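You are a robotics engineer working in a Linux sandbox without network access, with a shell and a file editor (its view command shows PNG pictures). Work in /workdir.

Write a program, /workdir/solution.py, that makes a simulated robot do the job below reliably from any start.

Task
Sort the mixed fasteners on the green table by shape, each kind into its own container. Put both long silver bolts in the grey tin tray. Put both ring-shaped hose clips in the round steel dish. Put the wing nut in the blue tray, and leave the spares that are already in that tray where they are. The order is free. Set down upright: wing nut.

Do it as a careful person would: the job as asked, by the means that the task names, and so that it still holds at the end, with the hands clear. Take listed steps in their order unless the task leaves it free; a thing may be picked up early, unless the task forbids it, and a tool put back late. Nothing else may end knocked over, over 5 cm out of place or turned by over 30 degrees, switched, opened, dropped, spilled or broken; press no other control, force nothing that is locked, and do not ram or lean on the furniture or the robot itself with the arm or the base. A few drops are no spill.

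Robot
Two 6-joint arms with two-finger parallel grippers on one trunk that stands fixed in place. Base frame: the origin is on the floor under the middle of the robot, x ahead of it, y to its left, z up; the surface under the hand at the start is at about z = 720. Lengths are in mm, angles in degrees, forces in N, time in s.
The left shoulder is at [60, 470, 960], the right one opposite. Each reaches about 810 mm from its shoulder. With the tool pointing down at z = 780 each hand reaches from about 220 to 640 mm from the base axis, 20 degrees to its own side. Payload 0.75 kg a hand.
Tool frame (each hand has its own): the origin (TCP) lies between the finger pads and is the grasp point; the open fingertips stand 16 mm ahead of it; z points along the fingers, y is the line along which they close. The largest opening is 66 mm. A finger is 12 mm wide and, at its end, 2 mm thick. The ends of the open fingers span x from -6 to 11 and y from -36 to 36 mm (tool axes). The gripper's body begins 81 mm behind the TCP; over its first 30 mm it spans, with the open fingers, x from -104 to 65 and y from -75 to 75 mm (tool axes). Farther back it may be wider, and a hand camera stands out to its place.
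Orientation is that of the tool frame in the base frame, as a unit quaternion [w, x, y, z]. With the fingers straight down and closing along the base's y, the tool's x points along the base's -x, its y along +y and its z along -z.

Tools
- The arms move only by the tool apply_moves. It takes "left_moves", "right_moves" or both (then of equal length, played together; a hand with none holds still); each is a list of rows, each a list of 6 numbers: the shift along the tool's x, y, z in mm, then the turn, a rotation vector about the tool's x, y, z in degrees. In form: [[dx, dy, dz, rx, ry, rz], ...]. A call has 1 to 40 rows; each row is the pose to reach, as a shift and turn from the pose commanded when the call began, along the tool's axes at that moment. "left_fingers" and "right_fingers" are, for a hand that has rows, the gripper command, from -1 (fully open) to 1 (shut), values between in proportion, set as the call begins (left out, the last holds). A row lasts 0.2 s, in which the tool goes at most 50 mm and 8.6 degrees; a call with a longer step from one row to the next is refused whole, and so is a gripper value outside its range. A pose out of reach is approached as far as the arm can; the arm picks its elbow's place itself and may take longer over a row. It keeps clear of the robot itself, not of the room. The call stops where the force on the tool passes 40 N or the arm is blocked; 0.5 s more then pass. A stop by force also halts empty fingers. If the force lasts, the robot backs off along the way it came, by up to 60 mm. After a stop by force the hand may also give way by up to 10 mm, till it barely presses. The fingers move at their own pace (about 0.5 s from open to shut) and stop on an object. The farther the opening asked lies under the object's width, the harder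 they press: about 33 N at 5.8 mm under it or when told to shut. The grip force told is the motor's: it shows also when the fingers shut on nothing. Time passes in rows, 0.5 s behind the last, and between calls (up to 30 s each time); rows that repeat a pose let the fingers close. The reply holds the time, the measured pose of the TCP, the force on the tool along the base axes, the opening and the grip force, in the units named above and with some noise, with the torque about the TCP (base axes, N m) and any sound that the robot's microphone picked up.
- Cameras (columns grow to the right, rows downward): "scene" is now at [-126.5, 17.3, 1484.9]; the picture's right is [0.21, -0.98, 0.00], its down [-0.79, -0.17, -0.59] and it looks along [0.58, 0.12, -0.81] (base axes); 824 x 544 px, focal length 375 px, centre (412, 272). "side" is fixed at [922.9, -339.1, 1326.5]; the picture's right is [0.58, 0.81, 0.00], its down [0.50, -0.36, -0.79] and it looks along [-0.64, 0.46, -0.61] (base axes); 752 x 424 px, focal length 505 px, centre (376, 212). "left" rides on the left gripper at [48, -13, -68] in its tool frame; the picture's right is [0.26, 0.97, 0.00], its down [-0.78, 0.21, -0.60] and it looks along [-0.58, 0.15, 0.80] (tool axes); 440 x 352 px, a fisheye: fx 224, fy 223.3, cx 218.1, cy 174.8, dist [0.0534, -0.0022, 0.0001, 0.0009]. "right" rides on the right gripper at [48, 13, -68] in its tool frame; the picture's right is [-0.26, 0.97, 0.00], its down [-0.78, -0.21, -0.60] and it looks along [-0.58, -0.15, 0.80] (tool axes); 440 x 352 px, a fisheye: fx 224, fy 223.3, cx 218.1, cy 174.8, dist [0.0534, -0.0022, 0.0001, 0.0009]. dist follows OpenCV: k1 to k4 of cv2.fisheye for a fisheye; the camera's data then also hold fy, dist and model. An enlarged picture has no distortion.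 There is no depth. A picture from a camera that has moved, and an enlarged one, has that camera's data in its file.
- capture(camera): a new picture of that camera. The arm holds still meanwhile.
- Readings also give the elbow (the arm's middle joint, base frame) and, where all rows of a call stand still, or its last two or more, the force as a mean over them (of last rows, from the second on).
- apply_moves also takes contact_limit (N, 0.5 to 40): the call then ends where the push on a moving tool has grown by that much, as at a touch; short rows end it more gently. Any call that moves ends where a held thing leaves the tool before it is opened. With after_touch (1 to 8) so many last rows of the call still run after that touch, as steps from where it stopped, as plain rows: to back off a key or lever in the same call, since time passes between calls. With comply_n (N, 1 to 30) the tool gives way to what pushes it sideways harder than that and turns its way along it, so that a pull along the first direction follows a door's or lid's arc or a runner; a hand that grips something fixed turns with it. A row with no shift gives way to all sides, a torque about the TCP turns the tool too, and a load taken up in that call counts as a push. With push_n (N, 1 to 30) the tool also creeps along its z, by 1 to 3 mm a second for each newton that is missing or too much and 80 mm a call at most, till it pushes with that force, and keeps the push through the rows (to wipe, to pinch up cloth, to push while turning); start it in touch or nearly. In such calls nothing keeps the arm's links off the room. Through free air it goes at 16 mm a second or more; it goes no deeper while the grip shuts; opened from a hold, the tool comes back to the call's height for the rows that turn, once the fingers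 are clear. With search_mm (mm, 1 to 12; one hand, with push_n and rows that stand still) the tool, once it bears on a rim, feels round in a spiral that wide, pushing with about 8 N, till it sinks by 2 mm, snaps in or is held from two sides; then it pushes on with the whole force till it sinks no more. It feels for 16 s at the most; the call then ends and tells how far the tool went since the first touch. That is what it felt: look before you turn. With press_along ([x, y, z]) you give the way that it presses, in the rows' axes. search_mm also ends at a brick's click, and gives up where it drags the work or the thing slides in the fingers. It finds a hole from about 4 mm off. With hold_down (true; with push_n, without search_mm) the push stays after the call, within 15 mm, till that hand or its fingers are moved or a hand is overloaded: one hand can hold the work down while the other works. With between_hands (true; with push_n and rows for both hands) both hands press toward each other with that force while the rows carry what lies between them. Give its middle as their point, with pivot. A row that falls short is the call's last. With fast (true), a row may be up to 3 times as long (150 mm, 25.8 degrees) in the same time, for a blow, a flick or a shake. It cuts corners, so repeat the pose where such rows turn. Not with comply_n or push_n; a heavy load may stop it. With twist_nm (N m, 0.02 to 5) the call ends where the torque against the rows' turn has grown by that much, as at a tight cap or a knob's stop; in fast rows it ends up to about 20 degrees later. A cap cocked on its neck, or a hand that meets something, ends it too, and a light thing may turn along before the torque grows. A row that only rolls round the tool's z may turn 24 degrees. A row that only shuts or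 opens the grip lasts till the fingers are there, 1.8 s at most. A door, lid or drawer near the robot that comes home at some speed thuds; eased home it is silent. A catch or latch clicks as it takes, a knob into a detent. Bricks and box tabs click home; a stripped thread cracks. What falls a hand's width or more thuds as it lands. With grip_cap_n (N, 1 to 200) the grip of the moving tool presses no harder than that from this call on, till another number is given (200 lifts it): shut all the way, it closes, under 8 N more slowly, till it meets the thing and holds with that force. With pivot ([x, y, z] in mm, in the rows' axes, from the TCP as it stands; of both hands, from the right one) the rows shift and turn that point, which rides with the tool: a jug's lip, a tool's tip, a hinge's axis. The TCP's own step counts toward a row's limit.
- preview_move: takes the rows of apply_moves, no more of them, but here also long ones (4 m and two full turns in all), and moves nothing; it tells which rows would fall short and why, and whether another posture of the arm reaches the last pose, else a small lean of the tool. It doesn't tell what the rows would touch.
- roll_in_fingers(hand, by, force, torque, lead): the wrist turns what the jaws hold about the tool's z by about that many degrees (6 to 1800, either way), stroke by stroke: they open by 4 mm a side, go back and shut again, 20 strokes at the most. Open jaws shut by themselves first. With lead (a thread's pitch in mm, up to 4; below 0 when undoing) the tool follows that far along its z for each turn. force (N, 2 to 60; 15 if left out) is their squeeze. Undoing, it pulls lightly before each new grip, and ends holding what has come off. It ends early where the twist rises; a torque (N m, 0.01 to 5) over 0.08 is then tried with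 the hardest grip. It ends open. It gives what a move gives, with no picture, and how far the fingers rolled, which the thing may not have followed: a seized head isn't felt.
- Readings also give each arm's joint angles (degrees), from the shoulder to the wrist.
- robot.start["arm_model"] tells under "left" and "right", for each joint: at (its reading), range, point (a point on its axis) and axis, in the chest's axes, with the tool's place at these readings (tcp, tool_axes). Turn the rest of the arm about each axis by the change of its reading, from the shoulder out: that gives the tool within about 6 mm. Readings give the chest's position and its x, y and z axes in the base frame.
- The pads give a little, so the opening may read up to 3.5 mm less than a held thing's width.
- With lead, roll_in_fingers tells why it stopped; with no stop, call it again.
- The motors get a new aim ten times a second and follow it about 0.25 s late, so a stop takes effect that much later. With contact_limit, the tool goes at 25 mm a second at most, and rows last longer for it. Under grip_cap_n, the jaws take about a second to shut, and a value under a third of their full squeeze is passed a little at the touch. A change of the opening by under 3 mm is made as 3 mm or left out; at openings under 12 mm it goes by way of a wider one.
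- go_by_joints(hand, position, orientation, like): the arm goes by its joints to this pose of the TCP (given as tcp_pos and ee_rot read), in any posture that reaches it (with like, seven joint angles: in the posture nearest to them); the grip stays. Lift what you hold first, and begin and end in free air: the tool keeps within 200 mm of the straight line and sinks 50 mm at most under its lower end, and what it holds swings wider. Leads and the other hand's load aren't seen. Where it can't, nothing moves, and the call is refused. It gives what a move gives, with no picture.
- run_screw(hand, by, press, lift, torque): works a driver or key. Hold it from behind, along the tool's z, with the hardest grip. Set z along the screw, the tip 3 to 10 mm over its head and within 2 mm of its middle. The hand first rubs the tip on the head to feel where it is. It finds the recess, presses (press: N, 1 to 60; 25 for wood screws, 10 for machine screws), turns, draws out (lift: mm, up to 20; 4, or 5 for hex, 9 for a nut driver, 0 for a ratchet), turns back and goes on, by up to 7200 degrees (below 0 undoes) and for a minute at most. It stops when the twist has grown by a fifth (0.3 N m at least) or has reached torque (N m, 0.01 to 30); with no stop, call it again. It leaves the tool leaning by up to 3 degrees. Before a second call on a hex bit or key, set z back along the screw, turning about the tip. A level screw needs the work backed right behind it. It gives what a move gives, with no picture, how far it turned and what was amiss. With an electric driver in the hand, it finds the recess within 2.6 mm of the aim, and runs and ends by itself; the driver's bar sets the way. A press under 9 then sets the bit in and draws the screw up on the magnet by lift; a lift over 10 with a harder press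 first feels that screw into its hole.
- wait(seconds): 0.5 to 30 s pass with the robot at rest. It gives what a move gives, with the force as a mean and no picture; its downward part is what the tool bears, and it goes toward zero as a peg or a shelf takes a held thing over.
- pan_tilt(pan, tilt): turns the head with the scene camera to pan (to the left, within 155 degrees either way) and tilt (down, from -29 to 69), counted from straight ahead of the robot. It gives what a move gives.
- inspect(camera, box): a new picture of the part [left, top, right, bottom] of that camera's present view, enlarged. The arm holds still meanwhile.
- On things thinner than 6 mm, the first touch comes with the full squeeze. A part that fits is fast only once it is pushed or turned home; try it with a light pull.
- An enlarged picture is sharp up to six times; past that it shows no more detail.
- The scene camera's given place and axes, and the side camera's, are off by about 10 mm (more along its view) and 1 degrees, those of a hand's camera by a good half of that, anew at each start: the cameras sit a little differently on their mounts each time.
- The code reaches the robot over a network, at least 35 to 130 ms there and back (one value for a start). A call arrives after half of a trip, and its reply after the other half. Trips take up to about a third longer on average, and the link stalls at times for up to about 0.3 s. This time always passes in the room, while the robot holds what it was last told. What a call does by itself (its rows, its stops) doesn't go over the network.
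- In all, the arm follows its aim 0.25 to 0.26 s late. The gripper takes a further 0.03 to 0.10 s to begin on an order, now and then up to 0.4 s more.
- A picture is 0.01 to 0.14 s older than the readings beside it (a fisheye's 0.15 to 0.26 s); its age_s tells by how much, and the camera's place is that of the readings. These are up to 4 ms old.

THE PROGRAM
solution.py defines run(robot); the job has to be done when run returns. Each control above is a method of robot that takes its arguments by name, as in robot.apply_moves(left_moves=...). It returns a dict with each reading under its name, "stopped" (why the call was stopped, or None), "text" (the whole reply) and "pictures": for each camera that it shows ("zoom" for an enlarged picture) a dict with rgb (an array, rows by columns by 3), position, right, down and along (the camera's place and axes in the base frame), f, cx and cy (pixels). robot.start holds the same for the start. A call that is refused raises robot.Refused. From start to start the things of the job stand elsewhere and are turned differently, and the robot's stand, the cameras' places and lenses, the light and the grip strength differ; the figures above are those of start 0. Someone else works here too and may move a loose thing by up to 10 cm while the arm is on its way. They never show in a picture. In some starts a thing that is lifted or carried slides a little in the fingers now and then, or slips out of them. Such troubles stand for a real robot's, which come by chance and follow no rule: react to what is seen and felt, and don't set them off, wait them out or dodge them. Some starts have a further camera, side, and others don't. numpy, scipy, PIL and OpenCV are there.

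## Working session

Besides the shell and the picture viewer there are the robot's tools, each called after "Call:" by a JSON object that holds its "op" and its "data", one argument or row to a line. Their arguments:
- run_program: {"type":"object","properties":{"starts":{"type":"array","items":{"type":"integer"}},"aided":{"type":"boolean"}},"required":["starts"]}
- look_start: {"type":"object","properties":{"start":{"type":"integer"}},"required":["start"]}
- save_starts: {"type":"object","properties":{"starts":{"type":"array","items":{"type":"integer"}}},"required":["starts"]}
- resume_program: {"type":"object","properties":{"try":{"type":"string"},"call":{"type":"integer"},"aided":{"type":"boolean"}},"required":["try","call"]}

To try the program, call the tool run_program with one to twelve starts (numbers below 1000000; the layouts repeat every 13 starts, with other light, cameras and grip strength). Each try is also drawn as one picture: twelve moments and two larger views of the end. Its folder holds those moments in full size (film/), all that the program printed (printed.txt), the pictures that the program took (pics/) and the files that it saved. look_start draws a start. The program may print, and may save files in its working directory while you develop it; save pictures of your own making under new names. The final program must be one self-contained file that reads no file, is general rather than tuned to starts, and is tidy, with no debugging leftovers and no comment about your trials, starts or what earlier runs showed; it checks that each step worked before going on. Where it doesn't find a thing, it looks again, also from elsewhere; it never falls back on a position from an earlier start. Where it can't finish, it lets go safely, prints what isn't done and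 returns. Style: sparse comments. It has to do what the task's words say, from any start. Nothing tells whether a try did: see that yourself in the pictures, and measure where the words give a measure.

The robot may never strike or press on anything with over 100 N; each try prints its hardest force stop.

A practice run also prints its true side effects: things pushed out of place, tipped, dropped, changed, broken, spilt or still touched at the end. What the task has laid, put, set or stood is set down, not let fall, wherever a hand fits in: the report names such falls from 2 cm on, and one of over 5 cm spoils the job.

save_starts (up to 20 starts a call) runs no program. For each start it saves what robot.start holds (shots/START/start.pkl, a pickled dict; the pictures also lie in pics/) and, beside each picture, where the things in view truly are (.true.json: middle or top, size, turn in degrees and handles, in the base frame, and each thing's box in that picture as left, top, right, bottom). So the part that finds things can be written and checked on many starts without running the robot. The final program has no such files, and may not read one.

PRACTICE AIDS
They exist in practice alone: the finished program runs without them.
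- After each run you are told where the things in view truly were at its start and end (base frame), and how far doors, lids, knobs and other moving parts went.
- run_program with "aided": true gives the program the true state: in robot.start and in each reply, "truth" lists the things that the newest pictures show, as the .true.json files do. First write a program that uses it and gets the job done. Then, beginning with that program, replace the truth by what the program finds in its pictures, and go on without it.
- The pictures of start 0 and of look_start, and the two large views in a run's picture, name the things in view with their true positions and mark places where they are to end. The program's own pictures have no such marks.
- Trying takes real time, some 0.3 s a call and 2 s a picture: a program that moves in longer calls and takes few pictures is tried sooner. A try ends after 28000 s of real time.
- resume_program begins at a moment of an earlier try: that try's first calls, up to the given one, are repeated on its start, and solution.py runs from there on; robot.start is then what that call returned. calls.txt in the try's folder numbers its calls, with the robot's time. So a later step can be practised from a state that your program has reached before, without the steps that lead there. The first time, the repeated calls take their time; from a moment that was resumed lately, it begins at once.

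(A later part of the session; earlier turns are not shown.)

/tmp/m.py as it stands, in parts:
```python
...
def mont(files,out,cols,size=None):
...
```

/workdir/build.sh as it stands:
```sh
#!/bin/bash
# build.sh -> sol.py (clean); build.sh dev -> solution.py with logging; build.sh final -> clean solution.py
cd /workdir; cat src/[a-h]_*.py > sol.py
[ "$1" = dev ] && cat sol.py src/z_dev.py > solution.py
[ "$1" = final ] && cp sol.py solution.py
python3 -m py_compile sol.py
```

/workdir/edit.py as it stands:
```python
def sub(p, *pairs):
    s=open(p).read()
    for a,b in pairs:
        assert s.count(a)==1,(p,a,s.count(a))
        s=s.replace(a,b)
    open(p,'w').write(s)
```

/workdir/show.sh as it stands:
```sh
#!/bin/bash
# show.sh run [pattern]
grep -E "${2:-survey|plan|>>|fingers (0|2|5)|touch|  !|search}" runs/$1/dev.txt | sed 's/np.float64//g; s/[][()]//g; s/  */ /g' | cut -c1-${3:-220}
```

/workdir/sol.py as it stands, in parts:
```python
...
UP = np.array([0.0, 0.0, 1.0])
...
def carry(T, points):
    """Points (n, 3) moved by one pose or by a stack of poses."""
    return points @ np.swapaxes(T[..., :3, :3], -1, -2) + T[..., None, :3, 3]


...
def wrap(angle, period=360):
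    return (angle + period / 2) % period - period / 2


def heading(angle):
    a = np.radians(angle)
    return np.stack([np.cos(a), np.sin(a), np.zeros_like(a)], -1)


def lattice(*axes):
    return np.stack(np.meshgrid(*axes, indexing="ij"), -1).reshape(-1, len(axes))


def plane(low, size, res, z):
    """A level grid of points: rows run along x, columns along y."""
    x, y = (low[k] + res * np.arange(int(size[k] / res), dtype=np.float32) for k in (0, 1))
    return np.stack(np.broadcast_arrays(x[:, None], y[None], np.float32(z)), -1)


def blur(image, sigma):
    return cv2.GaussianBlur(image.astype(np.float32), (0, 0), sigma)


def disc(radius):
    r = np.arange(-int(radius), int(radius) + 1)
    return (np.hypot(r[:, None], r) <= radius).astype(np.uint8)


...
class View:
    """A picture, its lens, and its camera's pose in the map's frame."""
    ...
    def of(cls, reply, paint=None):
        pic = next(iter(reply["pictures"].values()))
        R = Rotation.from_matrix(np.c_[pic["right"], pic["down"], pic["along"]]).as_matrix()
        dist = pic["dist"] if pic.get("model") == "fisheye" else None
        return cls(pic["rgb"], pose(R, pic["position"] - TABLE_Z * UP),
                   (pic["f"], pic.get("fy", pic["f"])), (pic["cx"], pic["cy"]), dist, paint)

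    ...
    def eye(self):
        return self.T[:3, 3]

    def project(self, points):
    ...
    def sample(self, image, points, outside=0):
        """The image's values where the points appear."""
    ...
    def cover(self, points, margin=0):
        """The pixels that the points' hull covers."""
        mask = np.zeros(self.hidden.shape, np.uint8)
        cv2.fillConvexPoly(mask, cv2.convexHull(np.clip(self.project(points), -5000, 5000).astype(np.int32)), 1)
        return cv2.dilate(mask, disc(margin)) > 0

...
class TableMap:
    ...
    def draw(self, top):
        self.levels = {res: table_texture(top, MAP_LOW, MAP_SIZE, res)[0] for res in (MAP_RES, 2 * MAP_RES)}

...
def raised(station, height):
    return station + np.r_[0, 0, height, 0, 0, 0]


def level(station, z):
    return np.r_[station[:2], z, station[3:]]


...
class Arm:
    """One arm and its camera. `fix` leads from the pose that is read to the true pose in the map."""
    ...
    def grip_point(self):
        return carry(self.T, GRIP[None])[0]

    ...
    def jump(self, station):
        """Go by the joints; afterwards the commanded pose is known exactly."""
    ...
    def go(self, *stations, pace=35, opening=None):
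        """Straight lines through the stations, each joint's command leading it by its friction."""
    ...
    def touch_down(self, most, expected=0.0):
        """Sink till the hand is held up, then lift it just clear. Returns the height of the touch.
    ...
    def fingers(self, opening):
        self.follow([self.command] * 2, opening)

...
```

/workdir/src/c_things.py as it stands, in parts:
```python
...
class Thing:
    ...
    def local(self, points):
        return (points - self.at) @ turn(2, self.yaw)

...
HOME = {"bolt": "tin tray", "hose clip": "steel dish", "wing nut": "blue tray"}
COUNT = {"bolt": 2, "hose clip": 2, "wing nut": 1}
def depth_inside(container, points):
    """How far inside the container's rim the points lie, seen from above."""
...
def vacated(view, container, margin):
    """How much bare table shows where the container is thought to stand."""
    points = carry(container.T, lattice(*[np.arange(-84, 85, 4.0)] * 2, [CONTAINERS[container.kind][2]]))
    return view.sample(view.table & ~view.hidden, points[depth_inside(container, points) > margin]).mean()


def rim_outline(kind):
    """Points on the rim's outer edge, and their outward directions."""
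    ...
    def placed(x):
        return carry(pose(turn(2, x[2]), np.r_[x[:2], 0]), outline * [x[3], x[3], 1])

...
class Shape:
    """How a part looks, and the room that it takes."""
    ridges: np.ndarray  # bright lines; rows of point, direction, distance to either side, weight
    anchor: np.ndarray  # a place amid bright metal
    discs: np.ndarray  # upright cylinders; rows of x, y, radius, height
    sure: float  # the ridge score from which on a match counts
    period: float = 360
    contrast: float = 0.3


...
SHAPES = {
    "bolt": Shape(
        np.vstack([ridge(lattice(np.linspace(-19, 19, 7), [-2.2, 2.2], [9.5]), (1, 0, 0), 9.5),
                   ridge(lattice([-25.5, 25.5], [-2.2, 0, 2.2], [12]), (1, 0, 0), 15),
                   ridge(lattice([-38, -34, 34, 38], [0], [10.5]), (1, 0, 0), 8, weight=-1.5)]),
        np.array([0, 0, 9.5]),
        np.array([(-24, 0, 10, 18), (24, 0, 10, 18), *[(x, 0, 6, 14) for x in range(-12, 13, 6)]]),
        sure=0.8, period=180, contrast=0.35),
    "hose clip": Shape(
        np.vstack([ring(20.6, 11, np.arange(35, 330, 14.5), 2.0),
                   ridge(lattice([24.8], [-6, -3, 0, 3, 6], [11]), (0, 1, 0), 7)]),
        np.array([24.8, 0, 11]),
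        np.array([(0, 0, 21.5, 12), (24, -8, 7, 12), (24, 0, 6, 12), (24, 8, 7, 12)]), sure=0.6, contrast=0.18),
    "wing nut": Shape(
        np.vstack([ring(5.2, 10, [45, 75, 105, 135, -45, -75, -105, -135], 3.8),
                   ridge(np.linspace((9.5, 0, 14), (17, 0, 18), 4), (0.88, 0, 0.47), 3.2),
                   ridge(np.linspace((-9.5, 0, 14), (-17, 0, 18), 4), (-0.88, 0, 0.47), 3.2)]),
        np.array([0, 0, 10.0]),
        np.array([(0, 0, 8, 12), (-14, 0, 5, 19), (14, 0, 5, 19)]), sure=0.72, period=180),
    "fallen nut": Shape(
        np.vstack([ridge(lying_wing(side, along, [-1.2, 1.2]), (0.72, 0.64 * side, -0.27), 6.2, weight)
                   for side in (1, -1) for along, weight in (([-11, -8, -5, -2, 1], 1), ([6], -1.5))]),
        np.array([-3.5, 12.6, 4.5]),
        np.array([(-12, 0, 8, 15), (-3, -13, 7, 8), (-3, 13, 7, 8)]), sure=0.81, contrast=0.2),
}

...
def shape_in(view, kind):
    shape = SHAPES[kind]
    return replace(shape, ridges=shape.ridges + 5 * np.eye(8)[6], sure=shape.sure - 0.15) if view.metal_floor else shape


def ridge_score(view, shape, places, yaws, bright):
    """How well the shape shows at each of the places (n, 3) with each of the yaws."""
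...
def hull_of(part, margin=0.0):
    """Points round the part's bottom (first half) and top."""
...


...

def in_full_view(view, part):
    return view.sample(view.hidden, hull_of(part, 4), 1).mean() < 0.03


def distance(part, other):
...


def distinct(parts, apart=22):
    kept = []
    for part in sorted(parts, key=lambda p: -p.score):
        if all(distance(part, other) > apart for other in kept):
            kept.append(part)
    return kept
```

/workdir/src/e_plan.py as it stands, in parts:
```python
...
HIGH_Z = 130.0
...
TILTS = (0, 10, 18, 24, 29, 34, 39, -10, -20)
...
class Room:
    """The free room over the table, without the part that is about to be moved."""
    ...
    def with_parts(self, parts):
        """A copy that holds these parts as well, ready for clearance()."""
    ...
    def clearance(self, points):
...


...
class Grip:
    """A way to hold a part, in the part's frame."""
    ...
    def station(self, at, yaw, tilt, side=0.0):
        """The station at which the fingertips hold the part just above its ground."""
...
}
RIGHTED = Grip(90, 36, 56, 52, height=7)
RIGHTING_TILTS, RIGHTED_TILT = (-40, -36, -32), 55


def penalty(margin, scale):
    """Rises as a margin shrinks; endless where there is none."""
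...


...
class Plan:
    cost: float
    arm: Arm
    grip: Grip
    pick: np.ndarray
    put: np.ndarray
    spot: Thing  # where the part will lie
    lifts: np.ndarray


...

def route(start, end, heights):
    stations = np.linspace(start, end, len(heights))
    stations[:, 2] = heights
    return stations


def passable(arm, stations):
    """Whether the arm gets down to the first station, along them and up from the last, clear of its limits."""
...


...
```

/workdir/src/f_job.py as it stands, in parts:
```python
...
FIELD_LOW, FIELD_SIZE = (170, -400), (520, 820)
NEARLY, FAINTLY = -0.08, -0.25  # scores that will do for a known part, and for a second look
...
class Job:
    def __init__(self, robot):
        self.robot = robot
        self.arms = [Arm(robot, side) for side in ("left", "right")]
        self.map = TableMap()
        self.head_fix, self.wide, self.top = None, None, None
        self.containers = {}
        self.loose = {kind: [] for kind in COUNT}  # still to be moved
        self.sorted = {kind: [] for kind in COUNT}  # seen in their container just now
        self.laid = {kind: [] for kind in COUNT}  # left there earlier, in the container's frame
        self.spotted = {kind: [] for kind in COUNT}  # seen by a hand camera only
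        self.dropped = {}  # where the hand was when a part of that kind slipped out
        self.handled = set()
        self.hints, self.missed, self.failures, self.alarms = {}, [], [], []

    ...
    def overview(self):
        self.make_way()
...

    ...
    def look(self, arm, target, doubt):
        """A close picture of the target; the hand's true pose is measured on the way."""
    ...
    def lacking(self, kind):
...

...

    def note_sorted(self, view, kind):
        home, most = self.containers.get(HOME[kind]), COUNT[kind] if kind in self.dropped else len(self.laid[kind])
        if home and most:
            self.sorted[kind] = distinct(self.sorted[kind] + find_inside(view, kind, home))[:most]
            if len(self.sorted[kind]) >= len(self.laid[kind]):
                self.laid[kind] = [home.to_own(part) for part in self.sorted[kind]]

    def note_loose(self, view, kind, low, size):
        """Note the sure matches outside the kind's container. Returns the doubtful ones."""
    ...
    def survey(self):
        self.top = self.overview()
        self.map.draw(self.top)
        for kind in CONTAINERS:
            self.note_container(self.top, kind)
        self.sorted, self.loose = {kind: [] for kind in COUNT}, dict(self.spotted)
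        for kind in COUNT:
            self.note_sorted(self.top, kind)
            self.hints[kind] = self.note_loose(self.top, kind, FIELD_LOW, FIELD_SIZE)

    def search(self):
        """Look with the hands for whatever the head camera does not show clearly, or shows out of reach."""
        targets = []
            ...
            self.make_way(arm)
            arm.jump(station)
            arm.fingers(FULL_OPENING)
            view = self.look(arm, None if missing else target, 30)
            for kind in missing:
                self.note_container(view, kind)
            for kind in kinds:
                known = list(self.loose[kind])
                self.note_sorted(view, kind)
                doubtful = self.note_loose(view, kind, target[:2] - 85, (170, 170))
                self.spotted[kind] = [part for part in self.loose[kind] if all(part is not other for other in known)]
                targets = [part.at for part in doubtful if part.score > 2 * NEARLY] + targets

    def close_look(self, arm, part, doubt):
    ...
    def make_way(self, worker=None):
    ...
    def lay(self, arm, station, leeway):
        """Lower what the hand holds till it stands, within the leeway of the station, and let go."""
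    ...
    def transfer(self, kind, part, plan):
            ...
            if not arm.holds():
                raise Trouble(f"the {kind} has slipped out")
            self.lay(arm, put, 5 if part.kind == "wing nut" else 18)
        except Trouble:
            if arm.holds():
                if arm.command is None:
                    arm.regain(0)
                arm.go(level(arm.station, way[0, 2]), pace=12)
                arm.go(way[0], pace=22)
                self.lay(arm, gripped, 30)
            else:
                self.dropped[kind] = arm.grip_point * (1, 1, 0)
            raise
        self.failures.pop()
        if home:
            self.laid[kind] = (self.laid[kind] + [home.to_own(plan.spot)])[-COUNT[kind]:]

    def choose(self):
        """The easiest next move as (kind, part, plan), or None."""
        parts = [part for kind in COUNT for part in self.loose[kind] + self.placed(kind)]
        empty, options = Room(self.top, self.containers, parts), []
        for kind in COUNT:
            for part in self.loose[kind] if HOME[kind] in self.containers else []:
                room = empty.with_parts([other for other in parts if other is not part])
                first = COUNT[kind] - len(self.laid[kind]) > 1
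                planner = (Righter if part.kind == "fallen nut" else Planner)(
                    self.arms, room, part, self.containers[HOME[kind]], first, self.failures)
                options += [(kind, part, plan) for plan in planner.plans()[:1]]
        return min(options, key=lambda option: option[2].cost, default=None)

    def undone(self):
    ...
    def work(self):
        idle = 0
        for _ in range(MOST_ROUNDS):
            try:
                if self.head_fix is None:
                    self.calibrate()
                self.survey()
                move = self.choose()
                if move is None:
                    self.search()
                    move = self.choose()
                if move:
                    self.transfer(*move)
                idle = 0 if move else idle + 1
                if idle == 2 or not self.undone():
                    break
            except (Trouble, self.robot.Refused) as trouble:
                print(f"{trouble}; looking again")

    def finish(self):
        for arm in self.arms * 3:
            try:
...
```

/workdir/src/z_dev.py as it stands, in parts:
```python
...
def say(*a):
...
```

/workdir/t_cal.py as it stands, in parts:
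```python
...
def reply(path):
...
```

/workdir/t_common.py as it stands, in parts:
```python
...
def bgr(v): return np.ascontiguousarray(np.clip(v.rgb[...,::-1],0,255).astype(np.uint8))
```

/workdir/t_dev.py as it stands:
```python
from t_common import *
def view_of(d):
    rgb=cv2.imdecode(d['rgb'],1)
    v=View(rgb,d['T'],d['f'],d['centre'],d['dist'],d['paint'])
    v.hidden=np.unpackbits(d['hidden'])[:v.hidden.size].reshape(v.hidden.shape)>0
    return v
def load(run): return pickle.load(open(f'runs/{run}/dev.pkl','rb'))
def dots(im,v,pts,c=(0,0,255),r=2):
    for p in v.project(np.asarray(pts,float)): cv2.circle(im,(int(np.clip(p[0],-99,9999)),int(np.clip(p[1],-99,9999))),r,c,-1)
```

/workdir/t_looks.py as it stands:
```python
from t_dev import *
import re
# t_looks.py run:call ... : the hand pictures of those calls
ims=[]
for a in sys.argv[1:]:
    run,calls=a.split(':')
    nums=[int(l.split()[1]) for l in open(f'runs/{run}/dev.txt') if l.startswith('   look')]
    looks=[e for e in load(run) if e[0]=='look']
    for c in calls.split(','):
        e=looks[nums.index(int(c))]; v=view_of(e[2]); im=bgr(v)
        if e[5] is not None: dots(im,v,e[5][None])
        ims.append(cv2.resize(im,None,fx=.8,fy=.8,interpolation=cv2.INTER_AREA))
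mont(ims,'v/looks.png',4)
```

View /workdir/v/a.png

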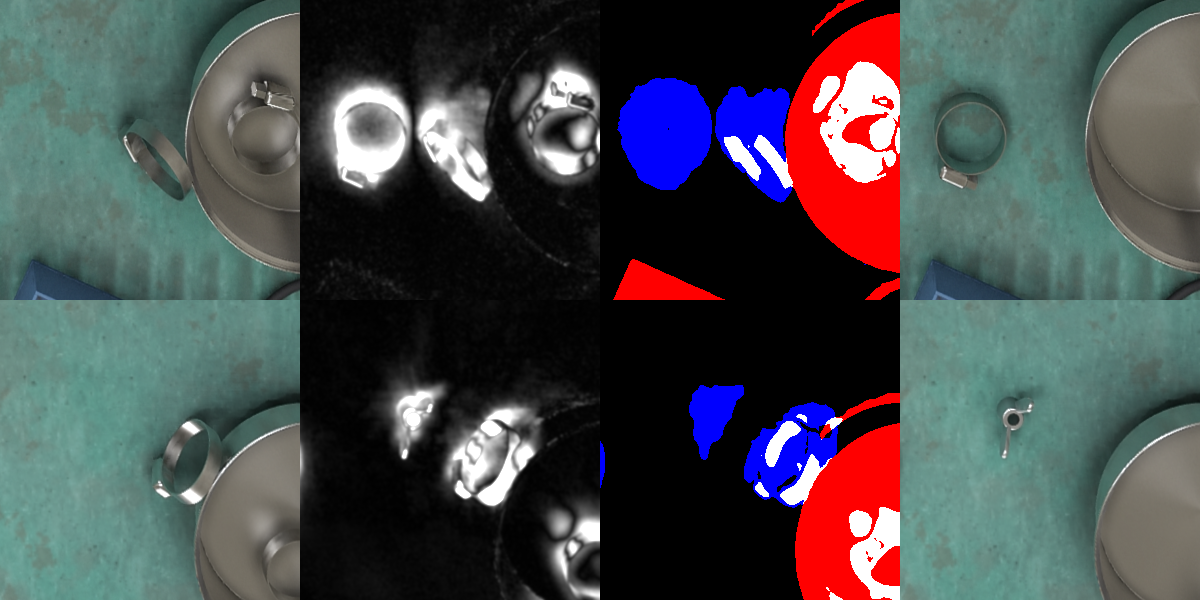

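```bash
cd /workdir && cp -r src src_bak3 && cat > /tmp/e.py <<'EOF'
import sys; sys.path.insert(0,'/workdir')
from edit import sub
sub('src/c_things.py',
('''    ridges: np.ndarray  # bright lines; rows of point, direction, distance to either side, weight
    anchor: np.ndarray  # a place amid bright metal
    discs: np.ndarray  # upright cylinders; rows of x, y, radius, height
    sure: float  # the ridge score from which on a match counts
''','''    discs: np.ndarray  # upright cylinders; rows of x, y, radius, height
    ridges: np.ndarray = None  # bright lines; rows of point, direction, distance to either side, weight
    anchor: tuple = None  # a place amid bright metal
    sure: float = 1.0  # the ridge score from which on a match counts
'''),
('''    "bolt": Shape(
''','''    "bolt": Shape(
        np.array([(-24, 0, 10, 18), (24, 0, 10, 18), *[(x, 0, 6, 14) for x in range(-12, 13, 6)]]),
'''),
('''        np.array([0, 0, 9.5]),
        np.array([(-24, 0, 10, 18), (24, 0, 10, 18), *[(x, 0, 6, 14) for x in range(-12, 13, 6)]]),
        sure=0.8, period=180, contrast=0.35),
    "hose clip": Shape(
''','''        anchor=(0, 0, 9.5), sure=0.76, period=180, contrast=0.35),
    "hose clip": Shape(
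        np.array([(0, 0, 21.5, 12), (24, -8, 7, 12), (24, 0, 6, 12), (24, 8, 7, 12)]),
'''),
('''        np.array([24.8, 0, 11]),
        np.array([(0, 0, 21.5, 12), (24, -8, 7, 12), (24, 0, 6, 12), (24, 8, 7, 12)]), sure=0.6, contrast=0.18),
    "wing nut": Shape(
''','''        anchor=(24.8, 0, 11), sure=0.55, contrast=0.18),
    "wing nut": Shape(
        np.array([(0, 0, 8, 12), (-14, 0, 5, 19), (14, 0, 5, 19)]),
'''),
('''        np.array([0, 0, 10.0]),
        np.array([(0, 0, 8, 12), (-14, 0, 5, 19), (14, 0, 5, 19)]), sure=0.72, period=180),
    "fallen nut": Shape(
''','''        anchor=(0, 0, 10), sure=0.72, period=180),
    "fallen nut": Shape(
        np.array([(-12, 0, 8, 15), (-3, -13, 7, 8), (-3, 13, 7, 8)]),
'''),
('''        np.array([-3.5, 12.6, 4.5]),
        np.array([(-12, 0, 8, 15), (-3, -13, 7, 8), (-3, 13, 7, 8)]), sure=0.81, contrast=0.2),
''','''        anchor=(-3.5, 12.6, 4.5), sure=0.81, contrast=0.2),
    "stray part": Shape(np.array([(0, 0, 27, 44)])),
'''),
('''    shape = SHAPES[kind]
    return replace(shape, ridges=shape.ridges + 5 * np.eye(8)[6], sure=shape.sure - 0.15) if view.metal_floor else shape
''','''    shape = SHAPES[kind]
    if view.metal_floor:
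        return replace(shape, ridges=shape.ridges + 5 * np.eye(8)[6], sure=shape.sure - 0.11)
    return shape
'''),
('''def in_full_view(view, part):
''','''def find_stray(top, first, containers, parts, near):
    """Something in an odd pose that has turned up on the table since the first survey; or None."""
    new = (blur(np.abs(top.log - first.log).max(2), 1) > 0.12) & ~top.table
    for points in [carry(box.T, rim_outline(box.kind)[0]) for box in containers] + [hull_of(part, 3) for part in parts]:
        new &= ~top.cover(points, 4)
    res = 2.0
    grid = plane(near[:2] - 130, (260, 260), res, 20)
    new = (top.sample(new, grid) > 0.5) & np.all([depth_inside(box, grid) < 0 for box in containers], 0)
    area = cv2.filter2D(new.astype(np.float32), -1, disc(26 / res).astype(np.float32)) * res ** 2
    if area.max() < 60:
        return None
    new &= np.linalg.norm(grid - grid[np.unravel_index(area.argmax(), area.shape)], axis=-1) < 28
    return Thing("stray part", grid[new].mean(0) * (1, 1, 0), 0.0)


def in_full_view(view, part):
'''),
('''def distinct(parts, apart=22):
    kept = []
    for part in sorted(parts, key=lambda p: -p.score):
        if all(distance(part, other) > apart for other in kept):
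''','''def same(part, other):
    along, across, _ = np.abs(part.local(other.at))
    in_line = part.kind == "bolt" and along < 52 and across < 9 and abs(wrap(part.yaw - other.yaw, 180)) < 25
    return in_line or distance(part, other) < 22


def distinct(parts):
    kept = []
    for part in sorted(parts, key=lambda p: -p.score):
        if not any(same(other, part) for other in kept):
'''))
sub('src/e_plan.py',
('RIGHTED = Grip(90, 36, 56, 52, height=7)\n','RIGHTED = Grip(90, 36, 56, 52, height=7)\nSHUT = Grip(0, 0, 0, 0, height=4)\n'),
('''def route(start, end, heights):
''','''class Nudger(Planner):
    """Pushes a part that cannot be taken as it lies into the open, with the shut fingers."""

    def plans(self):
        part, plans = self.part, []
        way, aside, az = lattice(np.arange(0, 360, 15.0), [0, 5, -5, 10, -10], np.arange(0, 360, 30.0)).T
        along, middle = heading(way), part.at + heading(way + 90) * aside[:, None]
        behind = (along @ (hull_of(part) - part.at).T).min(1, keepdims=True) - 12
        goal = part.at + 40 * along
        extra = 1.5 * np.abs(aside) + 2 * penalty(self.room.clearance(goal) - 6, 12) + penalty(goal[:, 0] - 235, 20)
        for arm, tilt in product(self.arms, TILTS):
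            line = np.array([SHUT.station(middle + along * s, az, tilt) for s in np.linspace(behind, 12, 4)])
            cost = extra + np.max([self.cost(arm, stations, 0) for stations in line], 0)
            start, end = line[[0, -1], cost.argmin()]
            if np.isfinite(cost.min()) and passable(arm, [start, end]):
                plans.append(Plan(cost.min(), arm, SHUT, start, end))
        return sorted(plans, key=lambda plan: plan.cost)


def route(start, end, heights):
'''),
('''    spot: Thing  # where the part will lie
    lifts: np.ndarray
''','''    spot: Thing = None  # where the part will lie
    lifts: np.ndarray = None
'''))
sub('src/f_job.py',
('self.head_fix, self.wide, self.top = None, None, None','self.head_fix = self.wide = self.first = self.top = None'),
('''    def note_sorted(self, view, kind):
        home, most = self.containers.get(HOME[kind]), COUNT[kind] if kind in self.dropped else len(self.laid[kind])
        if home and most:
''','''    def note_sorted(self, view, kind, dropped_too=False):
        """Note the parts seen in their container: as many as were laid there, or may have fallen in."""
        home, most = self.containers.get(HOME[kind]), len(self.laid[kind])
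        if dropped_too and kind in self.dropped:
            most = COUNT[kind] - len(self.loose[kind])
        if home and most > len(self.sorted[kind]):
'''),
('''        self.top = self.overview()
        self.map.draw(self.top)
''','''        self.top = self.overview()
        self.first = self.first or self.top
        self.map.draw(self.top)
'''),
('''            self.hints[kind] = self.note_loose(self.top, kind, FIELD_LOW, FIELD_SIZE)
''','''            self.hints[kind] = self.note_loose(self.top, kind, FIELD_LOW, FIELD_SIZE)
            if all(part.score < NEARLY for part in self.hints[kind]):
                self.note_sorted(self.top, kind, dropped_too=True)
'''),
('''                self.note_sorted(view, kind)
                doubtful = self.note_loose(view, kind, target[:2] - 85, (170, 170))
''','''                doubtful = self.note_loose(view, kind, target[:2] - 85, (170, 170))
                if HOME[kind] in self.containers and depth_inside(self.containers[HOME[kind]], target) > 0:
                    self.note_sorted(view, kind, dropped_too=True)
'''),
('''    def choose(self):
        """The easiest next move as (kind, part, plan), or None."""
        parts = [part for kind in COUNT for part in self.loose[kind] + self.placed(kind)]
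''','''    def nudge(self):
        """Push a part that cannot be taken as it lies. Returns whether there was one to push."""
        parts = self.parts()
        for kind in COUNT:
            awkward = list(self.loose[kind])
            if self.lacking(kind) > 0 and kind in self.dropped:
                awkward.append(find_stray(self.top, self.first, self.containers.values(), parts, self.dropped[kind]))
            for part in filter(None, awkward if HOME[kind] in self.containers else []):
                room = Room(self.top, self.containers, parts + [part])
                room = room.with_parts([other for other in parts if other is not part])
                for plan in Nudger(self.arms, room, part, None, False, self.failures).plans()[:1]:
                    self.spotted[kind] = []
                    self.push(part, plan)
                    return True
        return False

    def push(self, part, plan):
        arm = plan.arm
        self.failures.append((arm, plan.pick))
        self.make_way(arm)
        arm.jump(level(plan.pick, HIGH_Z))
        arm.go(raised(plan.pick, 52), opening=0)
        self.look(arm, part.at, 24)
        arm.go(raised(plan.pick, 44), pace=4)
        arm.touch_down(arm.grip_point[2] - plan.pick[2], plan.pick[2] - SHUT.height)
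        arm.go(level(plan.put, max(arm.grip_point[2], plan.put[2])), pace=5)
        arm.go(raised(plan.put, 50), pace=10)

    def parts(self):
        return [part for kind in COUNT for part in self.loose[kind] + self.placed(kind)]

    def choose(self):
        """The easiest next move as (kind, part, plan), or None."""
        parts = self.parts()
'''),
('''                if move:
                    self.transfer(*move)
                idle = 0 if move else idle + 1
                if idle == 2 or not self.undone():
                    break
''','''                if move:
                    idle = 0
                    self.transfer(*move)
                elif not self.undone():
                    break
                else:
                    idle += 1 if self.nudge() else 3
                    if idle > 5:
                        break
'''))
EOF
python3 /tmp/e.py && ./build.sh && cat > t_nudge.py <<'EOF'
from t_dev import *
class R:
    start=pickle.load(open('shots/0/start.pkl','rb'))
arms=[Arm(R,s) for s in ('left','right')]
ims=[]
for run,c in (('025_start117',(432,139)),('019_start102',(417,100))):
    T=[e for e in load(run) if e[0]=='top']; a,b=view_of(T[0][1]),view_of(T[-1][1])
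    C={k:Thing(**c) for k,c in T[-1][2].items()}
    p=find_stray(b,a,C.values(),[],np.r_[c,0.]); print(p)
    room=Room(b,C,[p]).with_parts([]); F=[]
    im=bgr(b)
    for k in range(3):
        t=time.time(); pl=Nudger(arms,room,p,None,False,F).plans()[0]; F.append((pl.arm,pl.pick)); print(pl.arm.side,pl.cost,pl.pick,pl.put,time.time()-t)
        u=b.project(np.array([level(pl.pick,20)[:3],level(pl.put,20)[:3]])).astype(int); cv2.arrowedLine(im,tuple(u[0]),tuple(u[1]),(0,k*120,255),1)
    uv=b.project(p.at+20*UP).astype(int); ims.append(im[uv[1]-150:uv[1]+150,uv[0]-150:uv[0]+150])
mont(ims,'v/a.png',4)
EOF
python3 t_nudge.py
```

```text
Thing(kind='stray part', at=array([443.1, 152.2,   0. ]), yaw=0.0, score=1.0)
left 25.325744630598642 [479.4 167.3   9.9 -60.  -10.    0. ] [435.2 141.8   9.9 -60.  -10.    0. ] 0.4984278678894043
left 25.789130246957757 [404.1 147.2  10.6 -90.  -20.    0. ] [455.1 147.2  10.6 -90.  -20.    0. ] 0.5062127113342285
left 33.19920183983041 [404.1 142.2   9.  -90.    0.    0. ] [455.1 142.2   9.  -90.    0.    0. ] 0.5045359134674072
Thing(kind='stray part', at=array([403.6, 223. ,   0. ]), yaw=0.0, score=1.0)
left 31.50627123986257 [439.1 208.3  10.6 -90.  -20.    0. ] [390.7 221.2  10.6 -90.  -20.    0. ] 0.5327575206756592
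left 33.36673183954196 [ 369.6  242.8   10.6 -120.   -20.     0. ] [ 405.   207.4   10.6 -120.   -20.     0. ] 0.5360107421875
left 37.036012265160835 [ 439.1  208.3   10.6 -120.   -20.     0. ] [ 390.7  221.2   10.6 -120.   -20.     0. ] 0.5223915576934814
```

View /workdir/v/a.png

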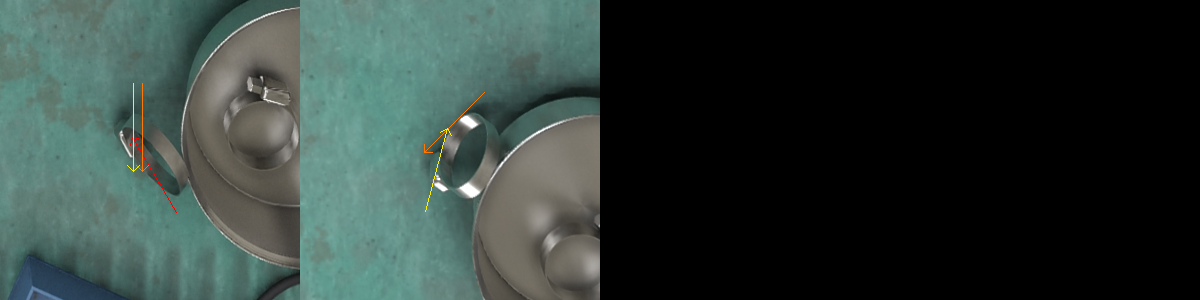

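```bash
cd /workdir && ./show.sh 025_start116 '.' 170 | sed -n '/plan wing nut/,$p' | grep -v survey | head -48;  python3 - <<'EOF'
import subprocess
print(subprocess.run('sed -i "s#v/a.png#v/b.png#" t_vac.py; python3 t_vac.py 025_start116',shell=True,capture_output=True,text=True).stdout)
EOF
```

```text
 plan wing nut left 80 410. 149. 9. -88. 24. 0. 588. 117. 11. -20. 24. 0. lift 36. 36.
 look 220 z62 err 2.4 1.3 -4.5 dfix -0.8 -0.7 -3.2 -0.6 -0.2 -0.5 w31.0
 look 222 z29 err 0.1 1.7 3. dfix -0.4 -0.2 -0.2 -0.2 0.1 -0.1 w31.0
 look 226 z9 err -0.3 -0.2 0.3 dfix -0.4 -0.4 0.1 -0.2 0. -0.1 w31.0
 fingers 0 ->11.6 409.5 151.1 8.7
 look 230 z45 err 0.2 5.8 0.6 dfix 4.8 4.9 1.1 1.3 -0.5 2. w11.6
 look 233 z28 err -2.8 1. -4.9 dfix NOREG w11.6
 touch 5.1 dz5.9 from 6.5 6.4 5.6 5.3 5.1 5.4 5.4 5.0 5.1 5.2 5.1 5.9 xy -0.3 -0.3
 look 250 z26 err 0.8 0.1 0.6 dfix NOREG w11.6
 touch 3.2 dz3.8 from 7.0 4.7 3.3 3.2 3.2 3.6 3.7 3.8 xy 0.5 0.5
 fingers 21.6 ->21.6 412.1 150.7 12.6
>> the place is not free; looking again
 plan wing nut left 84 407. 143. 9. -90. 24. 0. 586. 114. 11. 0. 24. 0. lift 36. 36.
 look 273 z62 err 4.5 -2.7 -2.1 dfix -4.5 -2.6 -2.2 -0.5 0.6 -1.5 w30.6
 look 275 z29 err 2.1 1.8 3.7 dfix 0.2 -1.7 0.6 -0.6 -0.2 -0.4 w30.6
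 look 279 z9 err 0.9 2.1 2. dfix -0.4 0.1 0.3 -0.1 0. -0.1 w30.6
 look 281 z9 err 1.5 2.2 1.6 dfix 0.5 -0.2 0.1 -0.1 -0.1 -0.1 w30.6
 fingers 0 ->11.6 409. 143.4 9.9
 look 286 z46 err 5.6 5.1 2.6 dfix 5.3 5.3 2.9 1.3 -1.2 2.7 w11.6
 look 291 z27 err -1.5 1.6 -0.1 dfix NOREG w11.4
 touch 6.5 dz7.2 from 6.9 6.7 6.6 6.5 6.5 6.7 6.8 6.8 7.2 xy 1.7 -2.1
 fingers 21.4 ->21.4 410.8 141.6 17.2
>> the blue tray has been moved; looking again
 plan wing nut left 97 404. 136. 8. -93. -20. 0. 586. 114. 10. -180. -20. 0. lift 36. 36.
 look 315 z62 err -0.2 4.3 1.9 dfix 4. -1.5 2.6 0.2 -1.2 -0.7 w31.4
 look 317 z28 err -1. -0.2 -0.4 dfix 0.7 0.1 0.4 0. 0.1 -0.2 w31.4
 look 321 z8 err -0.7 0.2 -0.6 dfix -0.3 0.4 -0.7 -0.1 -0. -0.1 w31.2
 fingers 0 ->11.6 406.1 135.7 7.6
 look 326 z44 err 3.2 -0.9 -3.2 dfix -3.8 1.4 -2.8 -0.5 1.3 0.8 w11.6
 look 329 z27 err 0. 0.4 1.7 dfix NOREG w11.6
 touch -0.3 dz2.2 from 6.3 5.9 4.2 1.2 -0.2 -0.3 2.2 xy 1.6 0.8
 fingers 21.6 ->21.6 587.9 113.3 11.7
 searched in 'bolt', 418., -149., 0.31, 'bolt', 428., -192., 0.24, 'hose', 340., 292., 0.4, 'hose', 402., 300., 0.25, 'wing', 586., 114., 0.23
>> All parts are in their containers.
real 529
025_start116 tin tray 0.002
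025_start116 steel dish 0.000
025_start116 tin tray 0.000
025_start116 steel dish 0.000
025_start116 blue tray 0.004
025_start116 blue tray 0.005
025_start116 blue tray 0.001
```

```bash
cd /workdir && python3 t_looks.py 025_start116:230,233,250,286,291,326,329; ls runs/025_start116/pics | grep png | tr '\n' ' ' | cut -c1-900
```

```text
000_left.png 000_right.png 000_scene.png 000_side.png 004_scene.png 005_zoom.png 006_zoom.png 007_zoom.png 008_zoom.png 009_zoom.png 010_zoom.png 014_left.png 019_right.png 022_zoom.png 024_zoom.png 025_zoom.png 026_zoom.png 027_zoom.png 028_zoom.png 032_zoom.png 036_zoom.png 037_zoom.png 038_zoom.png 039_zoom.png 040_zoom.png 041_zoom.png 045_zoom.png 047_zoom.png 052_zoom.png 057_right.png 058_zoom.png 060_zoom.png 083_zoom.png 084_zoom.png 085_zoom.png 086_zoom.png 087_zoom.png 088_zoom.png 092_zoom.png 094_zoom.png 099_zoom.png 107_zoom.png 108_zoom.png 109_zoom.png 110_zoom.png 111_zoom.png 112_zoom.png 116_zoom.png 118_zoom.png 123_zoom.png 129_left.png 130_zoom.png 132_zoom.png 153_zoom.png 154_zoom.png 155_zoom.png 156_zoom.png 157_zoom.png 158_zoom.png 162_zoom.png 164_zoom.png 168_zoom.png 173_right.png 174_zoom.png 176_zoom.png 200_zoom.png 201_zoom.png 202_zoom.png 203_zoom.p
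```

View /workdir/v/looks.png

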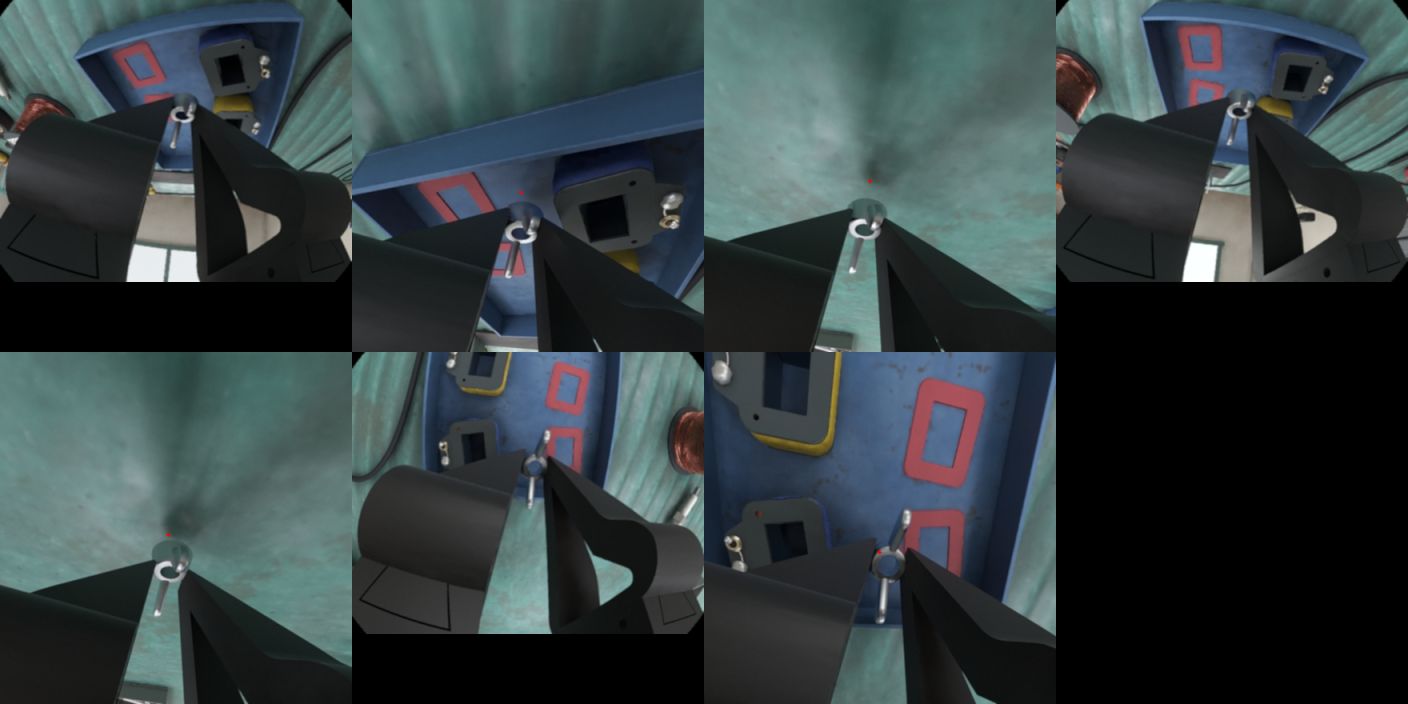

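```bash
cd /workdir && cat > t_head.py <<'EOF'
from t_cal import *
from t_dev import load, view_of
run=sys.argv[1]; ims=[]
top=view_of(next(e for e in load(run) if e[0]=='top')[1])
for n in sys.argv[2:]:
    v=View.of(reply(f'runs/{run}/pics/{n}_zoom'),top.paint); im=bgr(v); m=im.copy(); m[v.table]=(0,0,255); ims+=[im,m]
mont(ims,'v/a.png',2)
EOF
python3 t_head.py 025_start116 287
```

```text
Traceback (most recent call last):
  File "/workdir/t_head.py", line 6, in <module>
    v=View.of(reply(f'runs/{run}/pics/{n}_zoom'),top.paint); im=bgr(v); m=im.copy(); m[v.table]=(0,0,255); ims+=[im,m]
              ~~~~~^^^^^^^^^^^^^^^^^^^^^^^^^^^^^
  File "/workdir/t_cal.py", line 5, in reply
    d=json.load(open(path+'.json')); d={k:(np.array(v) if isinstance(v,list) else v) for k,v in d.items()}
                ~~~~^^^^^^^^^^^^^^
FileNotFoundError: [Errno 2] No such file or directory: 'runs/025_start116/pics/287_zoom.json'
```

View /workdir/v/a.png

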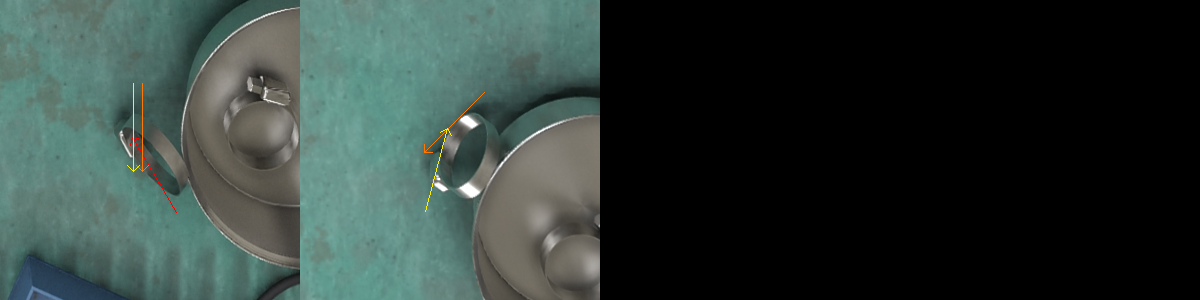

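```bash
cd /workdir && ls runs/025_start116/pics | grep png | tail -12 | tr '\n' ' '; cat > t_vac2.py <<'EOF'
from t_dev import *
ims=[]
for f in sorted(glob.glob('runs/02[3-9]*/dev.pkl')):
    run=f.split('/')[1]; T=[e for e in load(run) if e[0]=='top']; e=T[-1]; v=view_of(e[1])
    r={k:round(float(vacated(v,Thing(**c),6)),3) for k,c in e[2].items()}
    if max(r.values())>0.008:
        print(run,r); k=max(r,key=r.get); uv=v.project(e[2][k]['at']).astype(int); im=bgr(v); m=im.copy(); m[v.table]=(0,0,255)
        w=np.s_[max(uv[1]-180,0):uv[1]+220,uv[0]-200:uv[0]+200]; ims+=[im[w],m[w]]
mont(ims[:8],'v/a.png',4)
EOF
python3 t_vac2.py
```

```text
350_zoom.png 352_zoom.png 356_zoom.png 362_left.png 363_zoom.png 365_zoom.png 379_zoom.png 380_zoom.png 381_zoom.png 382_zoom.png 383_zoom.png 385_zoom.png Traceback (most recent call last):
  File "/workdir/t_vac2.py", line 9, in <module>
    mont(ims[:8],'v/a.png',4)
    ~~~~^^^^^^^^^^^^^^^^^^^^^
  File "/workdir/mont.py", line 4, in mont
    h=max(i.shape[0] for i in ims);w=max(i.shape[1] for i in ims)
ValueError: max() iterable argument is empty
```

View /workdir/v/a.png

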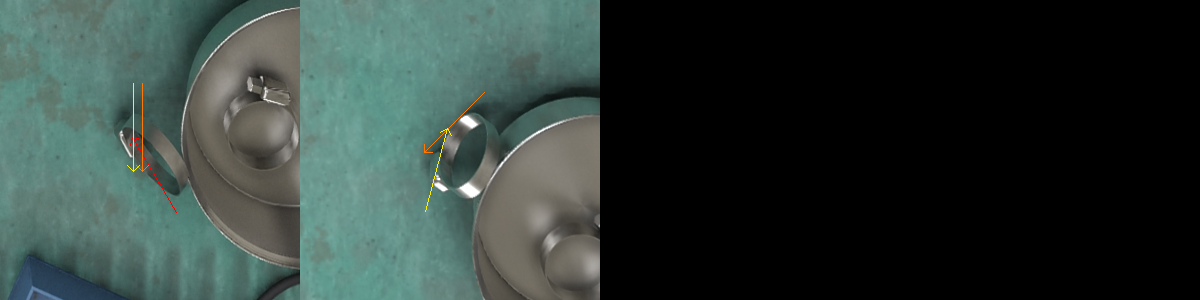

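```bash
cd /workdir && L=$(ls runs/025_start116/pics | grep png | grep -A1 _left | grep zoom | tail -3 | cut -d_ -f1); echo $L; python3 t_head.py 025_start116 $L
```

```text
260 320 363
```

View /workdir/v/a.png

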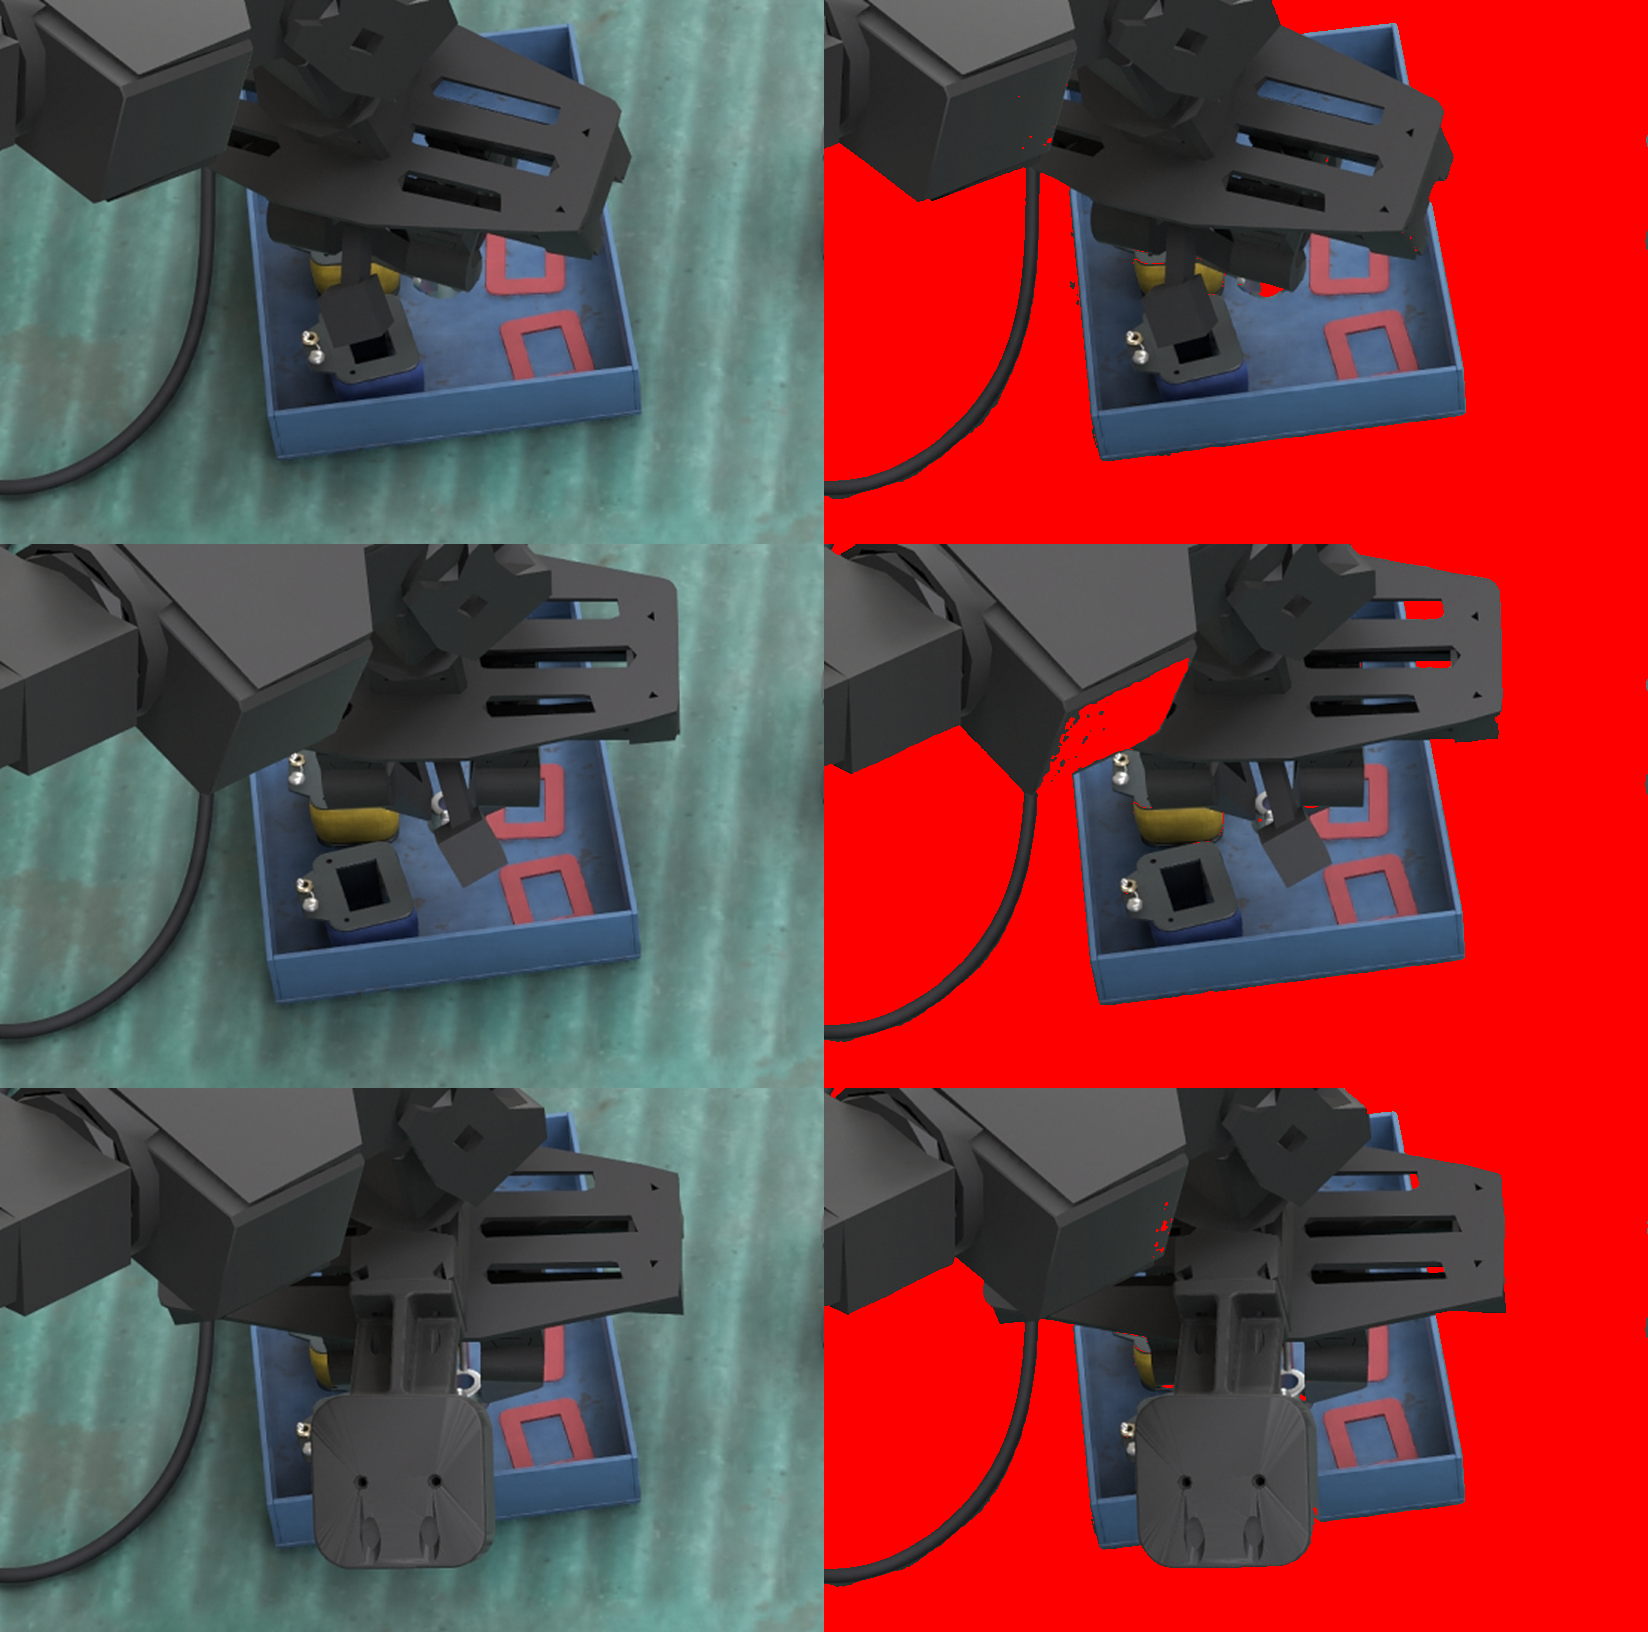

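```bash
cd /workdir && cat > /tmp/e.py <<'EOF'
import sys; sys.path.insert(0,'/workdir')
from edit import sub
sub('src/c_things.py',
('''    return view.sample(view.table & ~view.hidden, points[depth_inside(container, points) > margin]).mean()
''','''    bare = view.table & (view.green > 0.6) & (view.light > 0.55) & ~view.hidden
    return view.sample(bare, points[depth_inside(container, points) > margin]).mean()
'''))
sub('src/f_job.py',
('''                arm.go(way[0], pace=22)
                self.lay(arm, gripped, 30)
''','''                arm.go(way[0], pace=22)
                self.look(arm, None, 24)
                self.lay(arm, gripped, 30)
'''))
EOF
python3 /tmp/e.py; cat >> src/z_dev.py <<'EOF'
_push=Job.push
def push(self,part,plan):
    say(' push',part.kind,part.at,plan.arm.side,'%.0f'%plan.cost,plan.pick.round(),plan.put.round()); _push(self,part,plan)
Job.push=push
EOF
./build.sh dev
```

```text
(no output)
```

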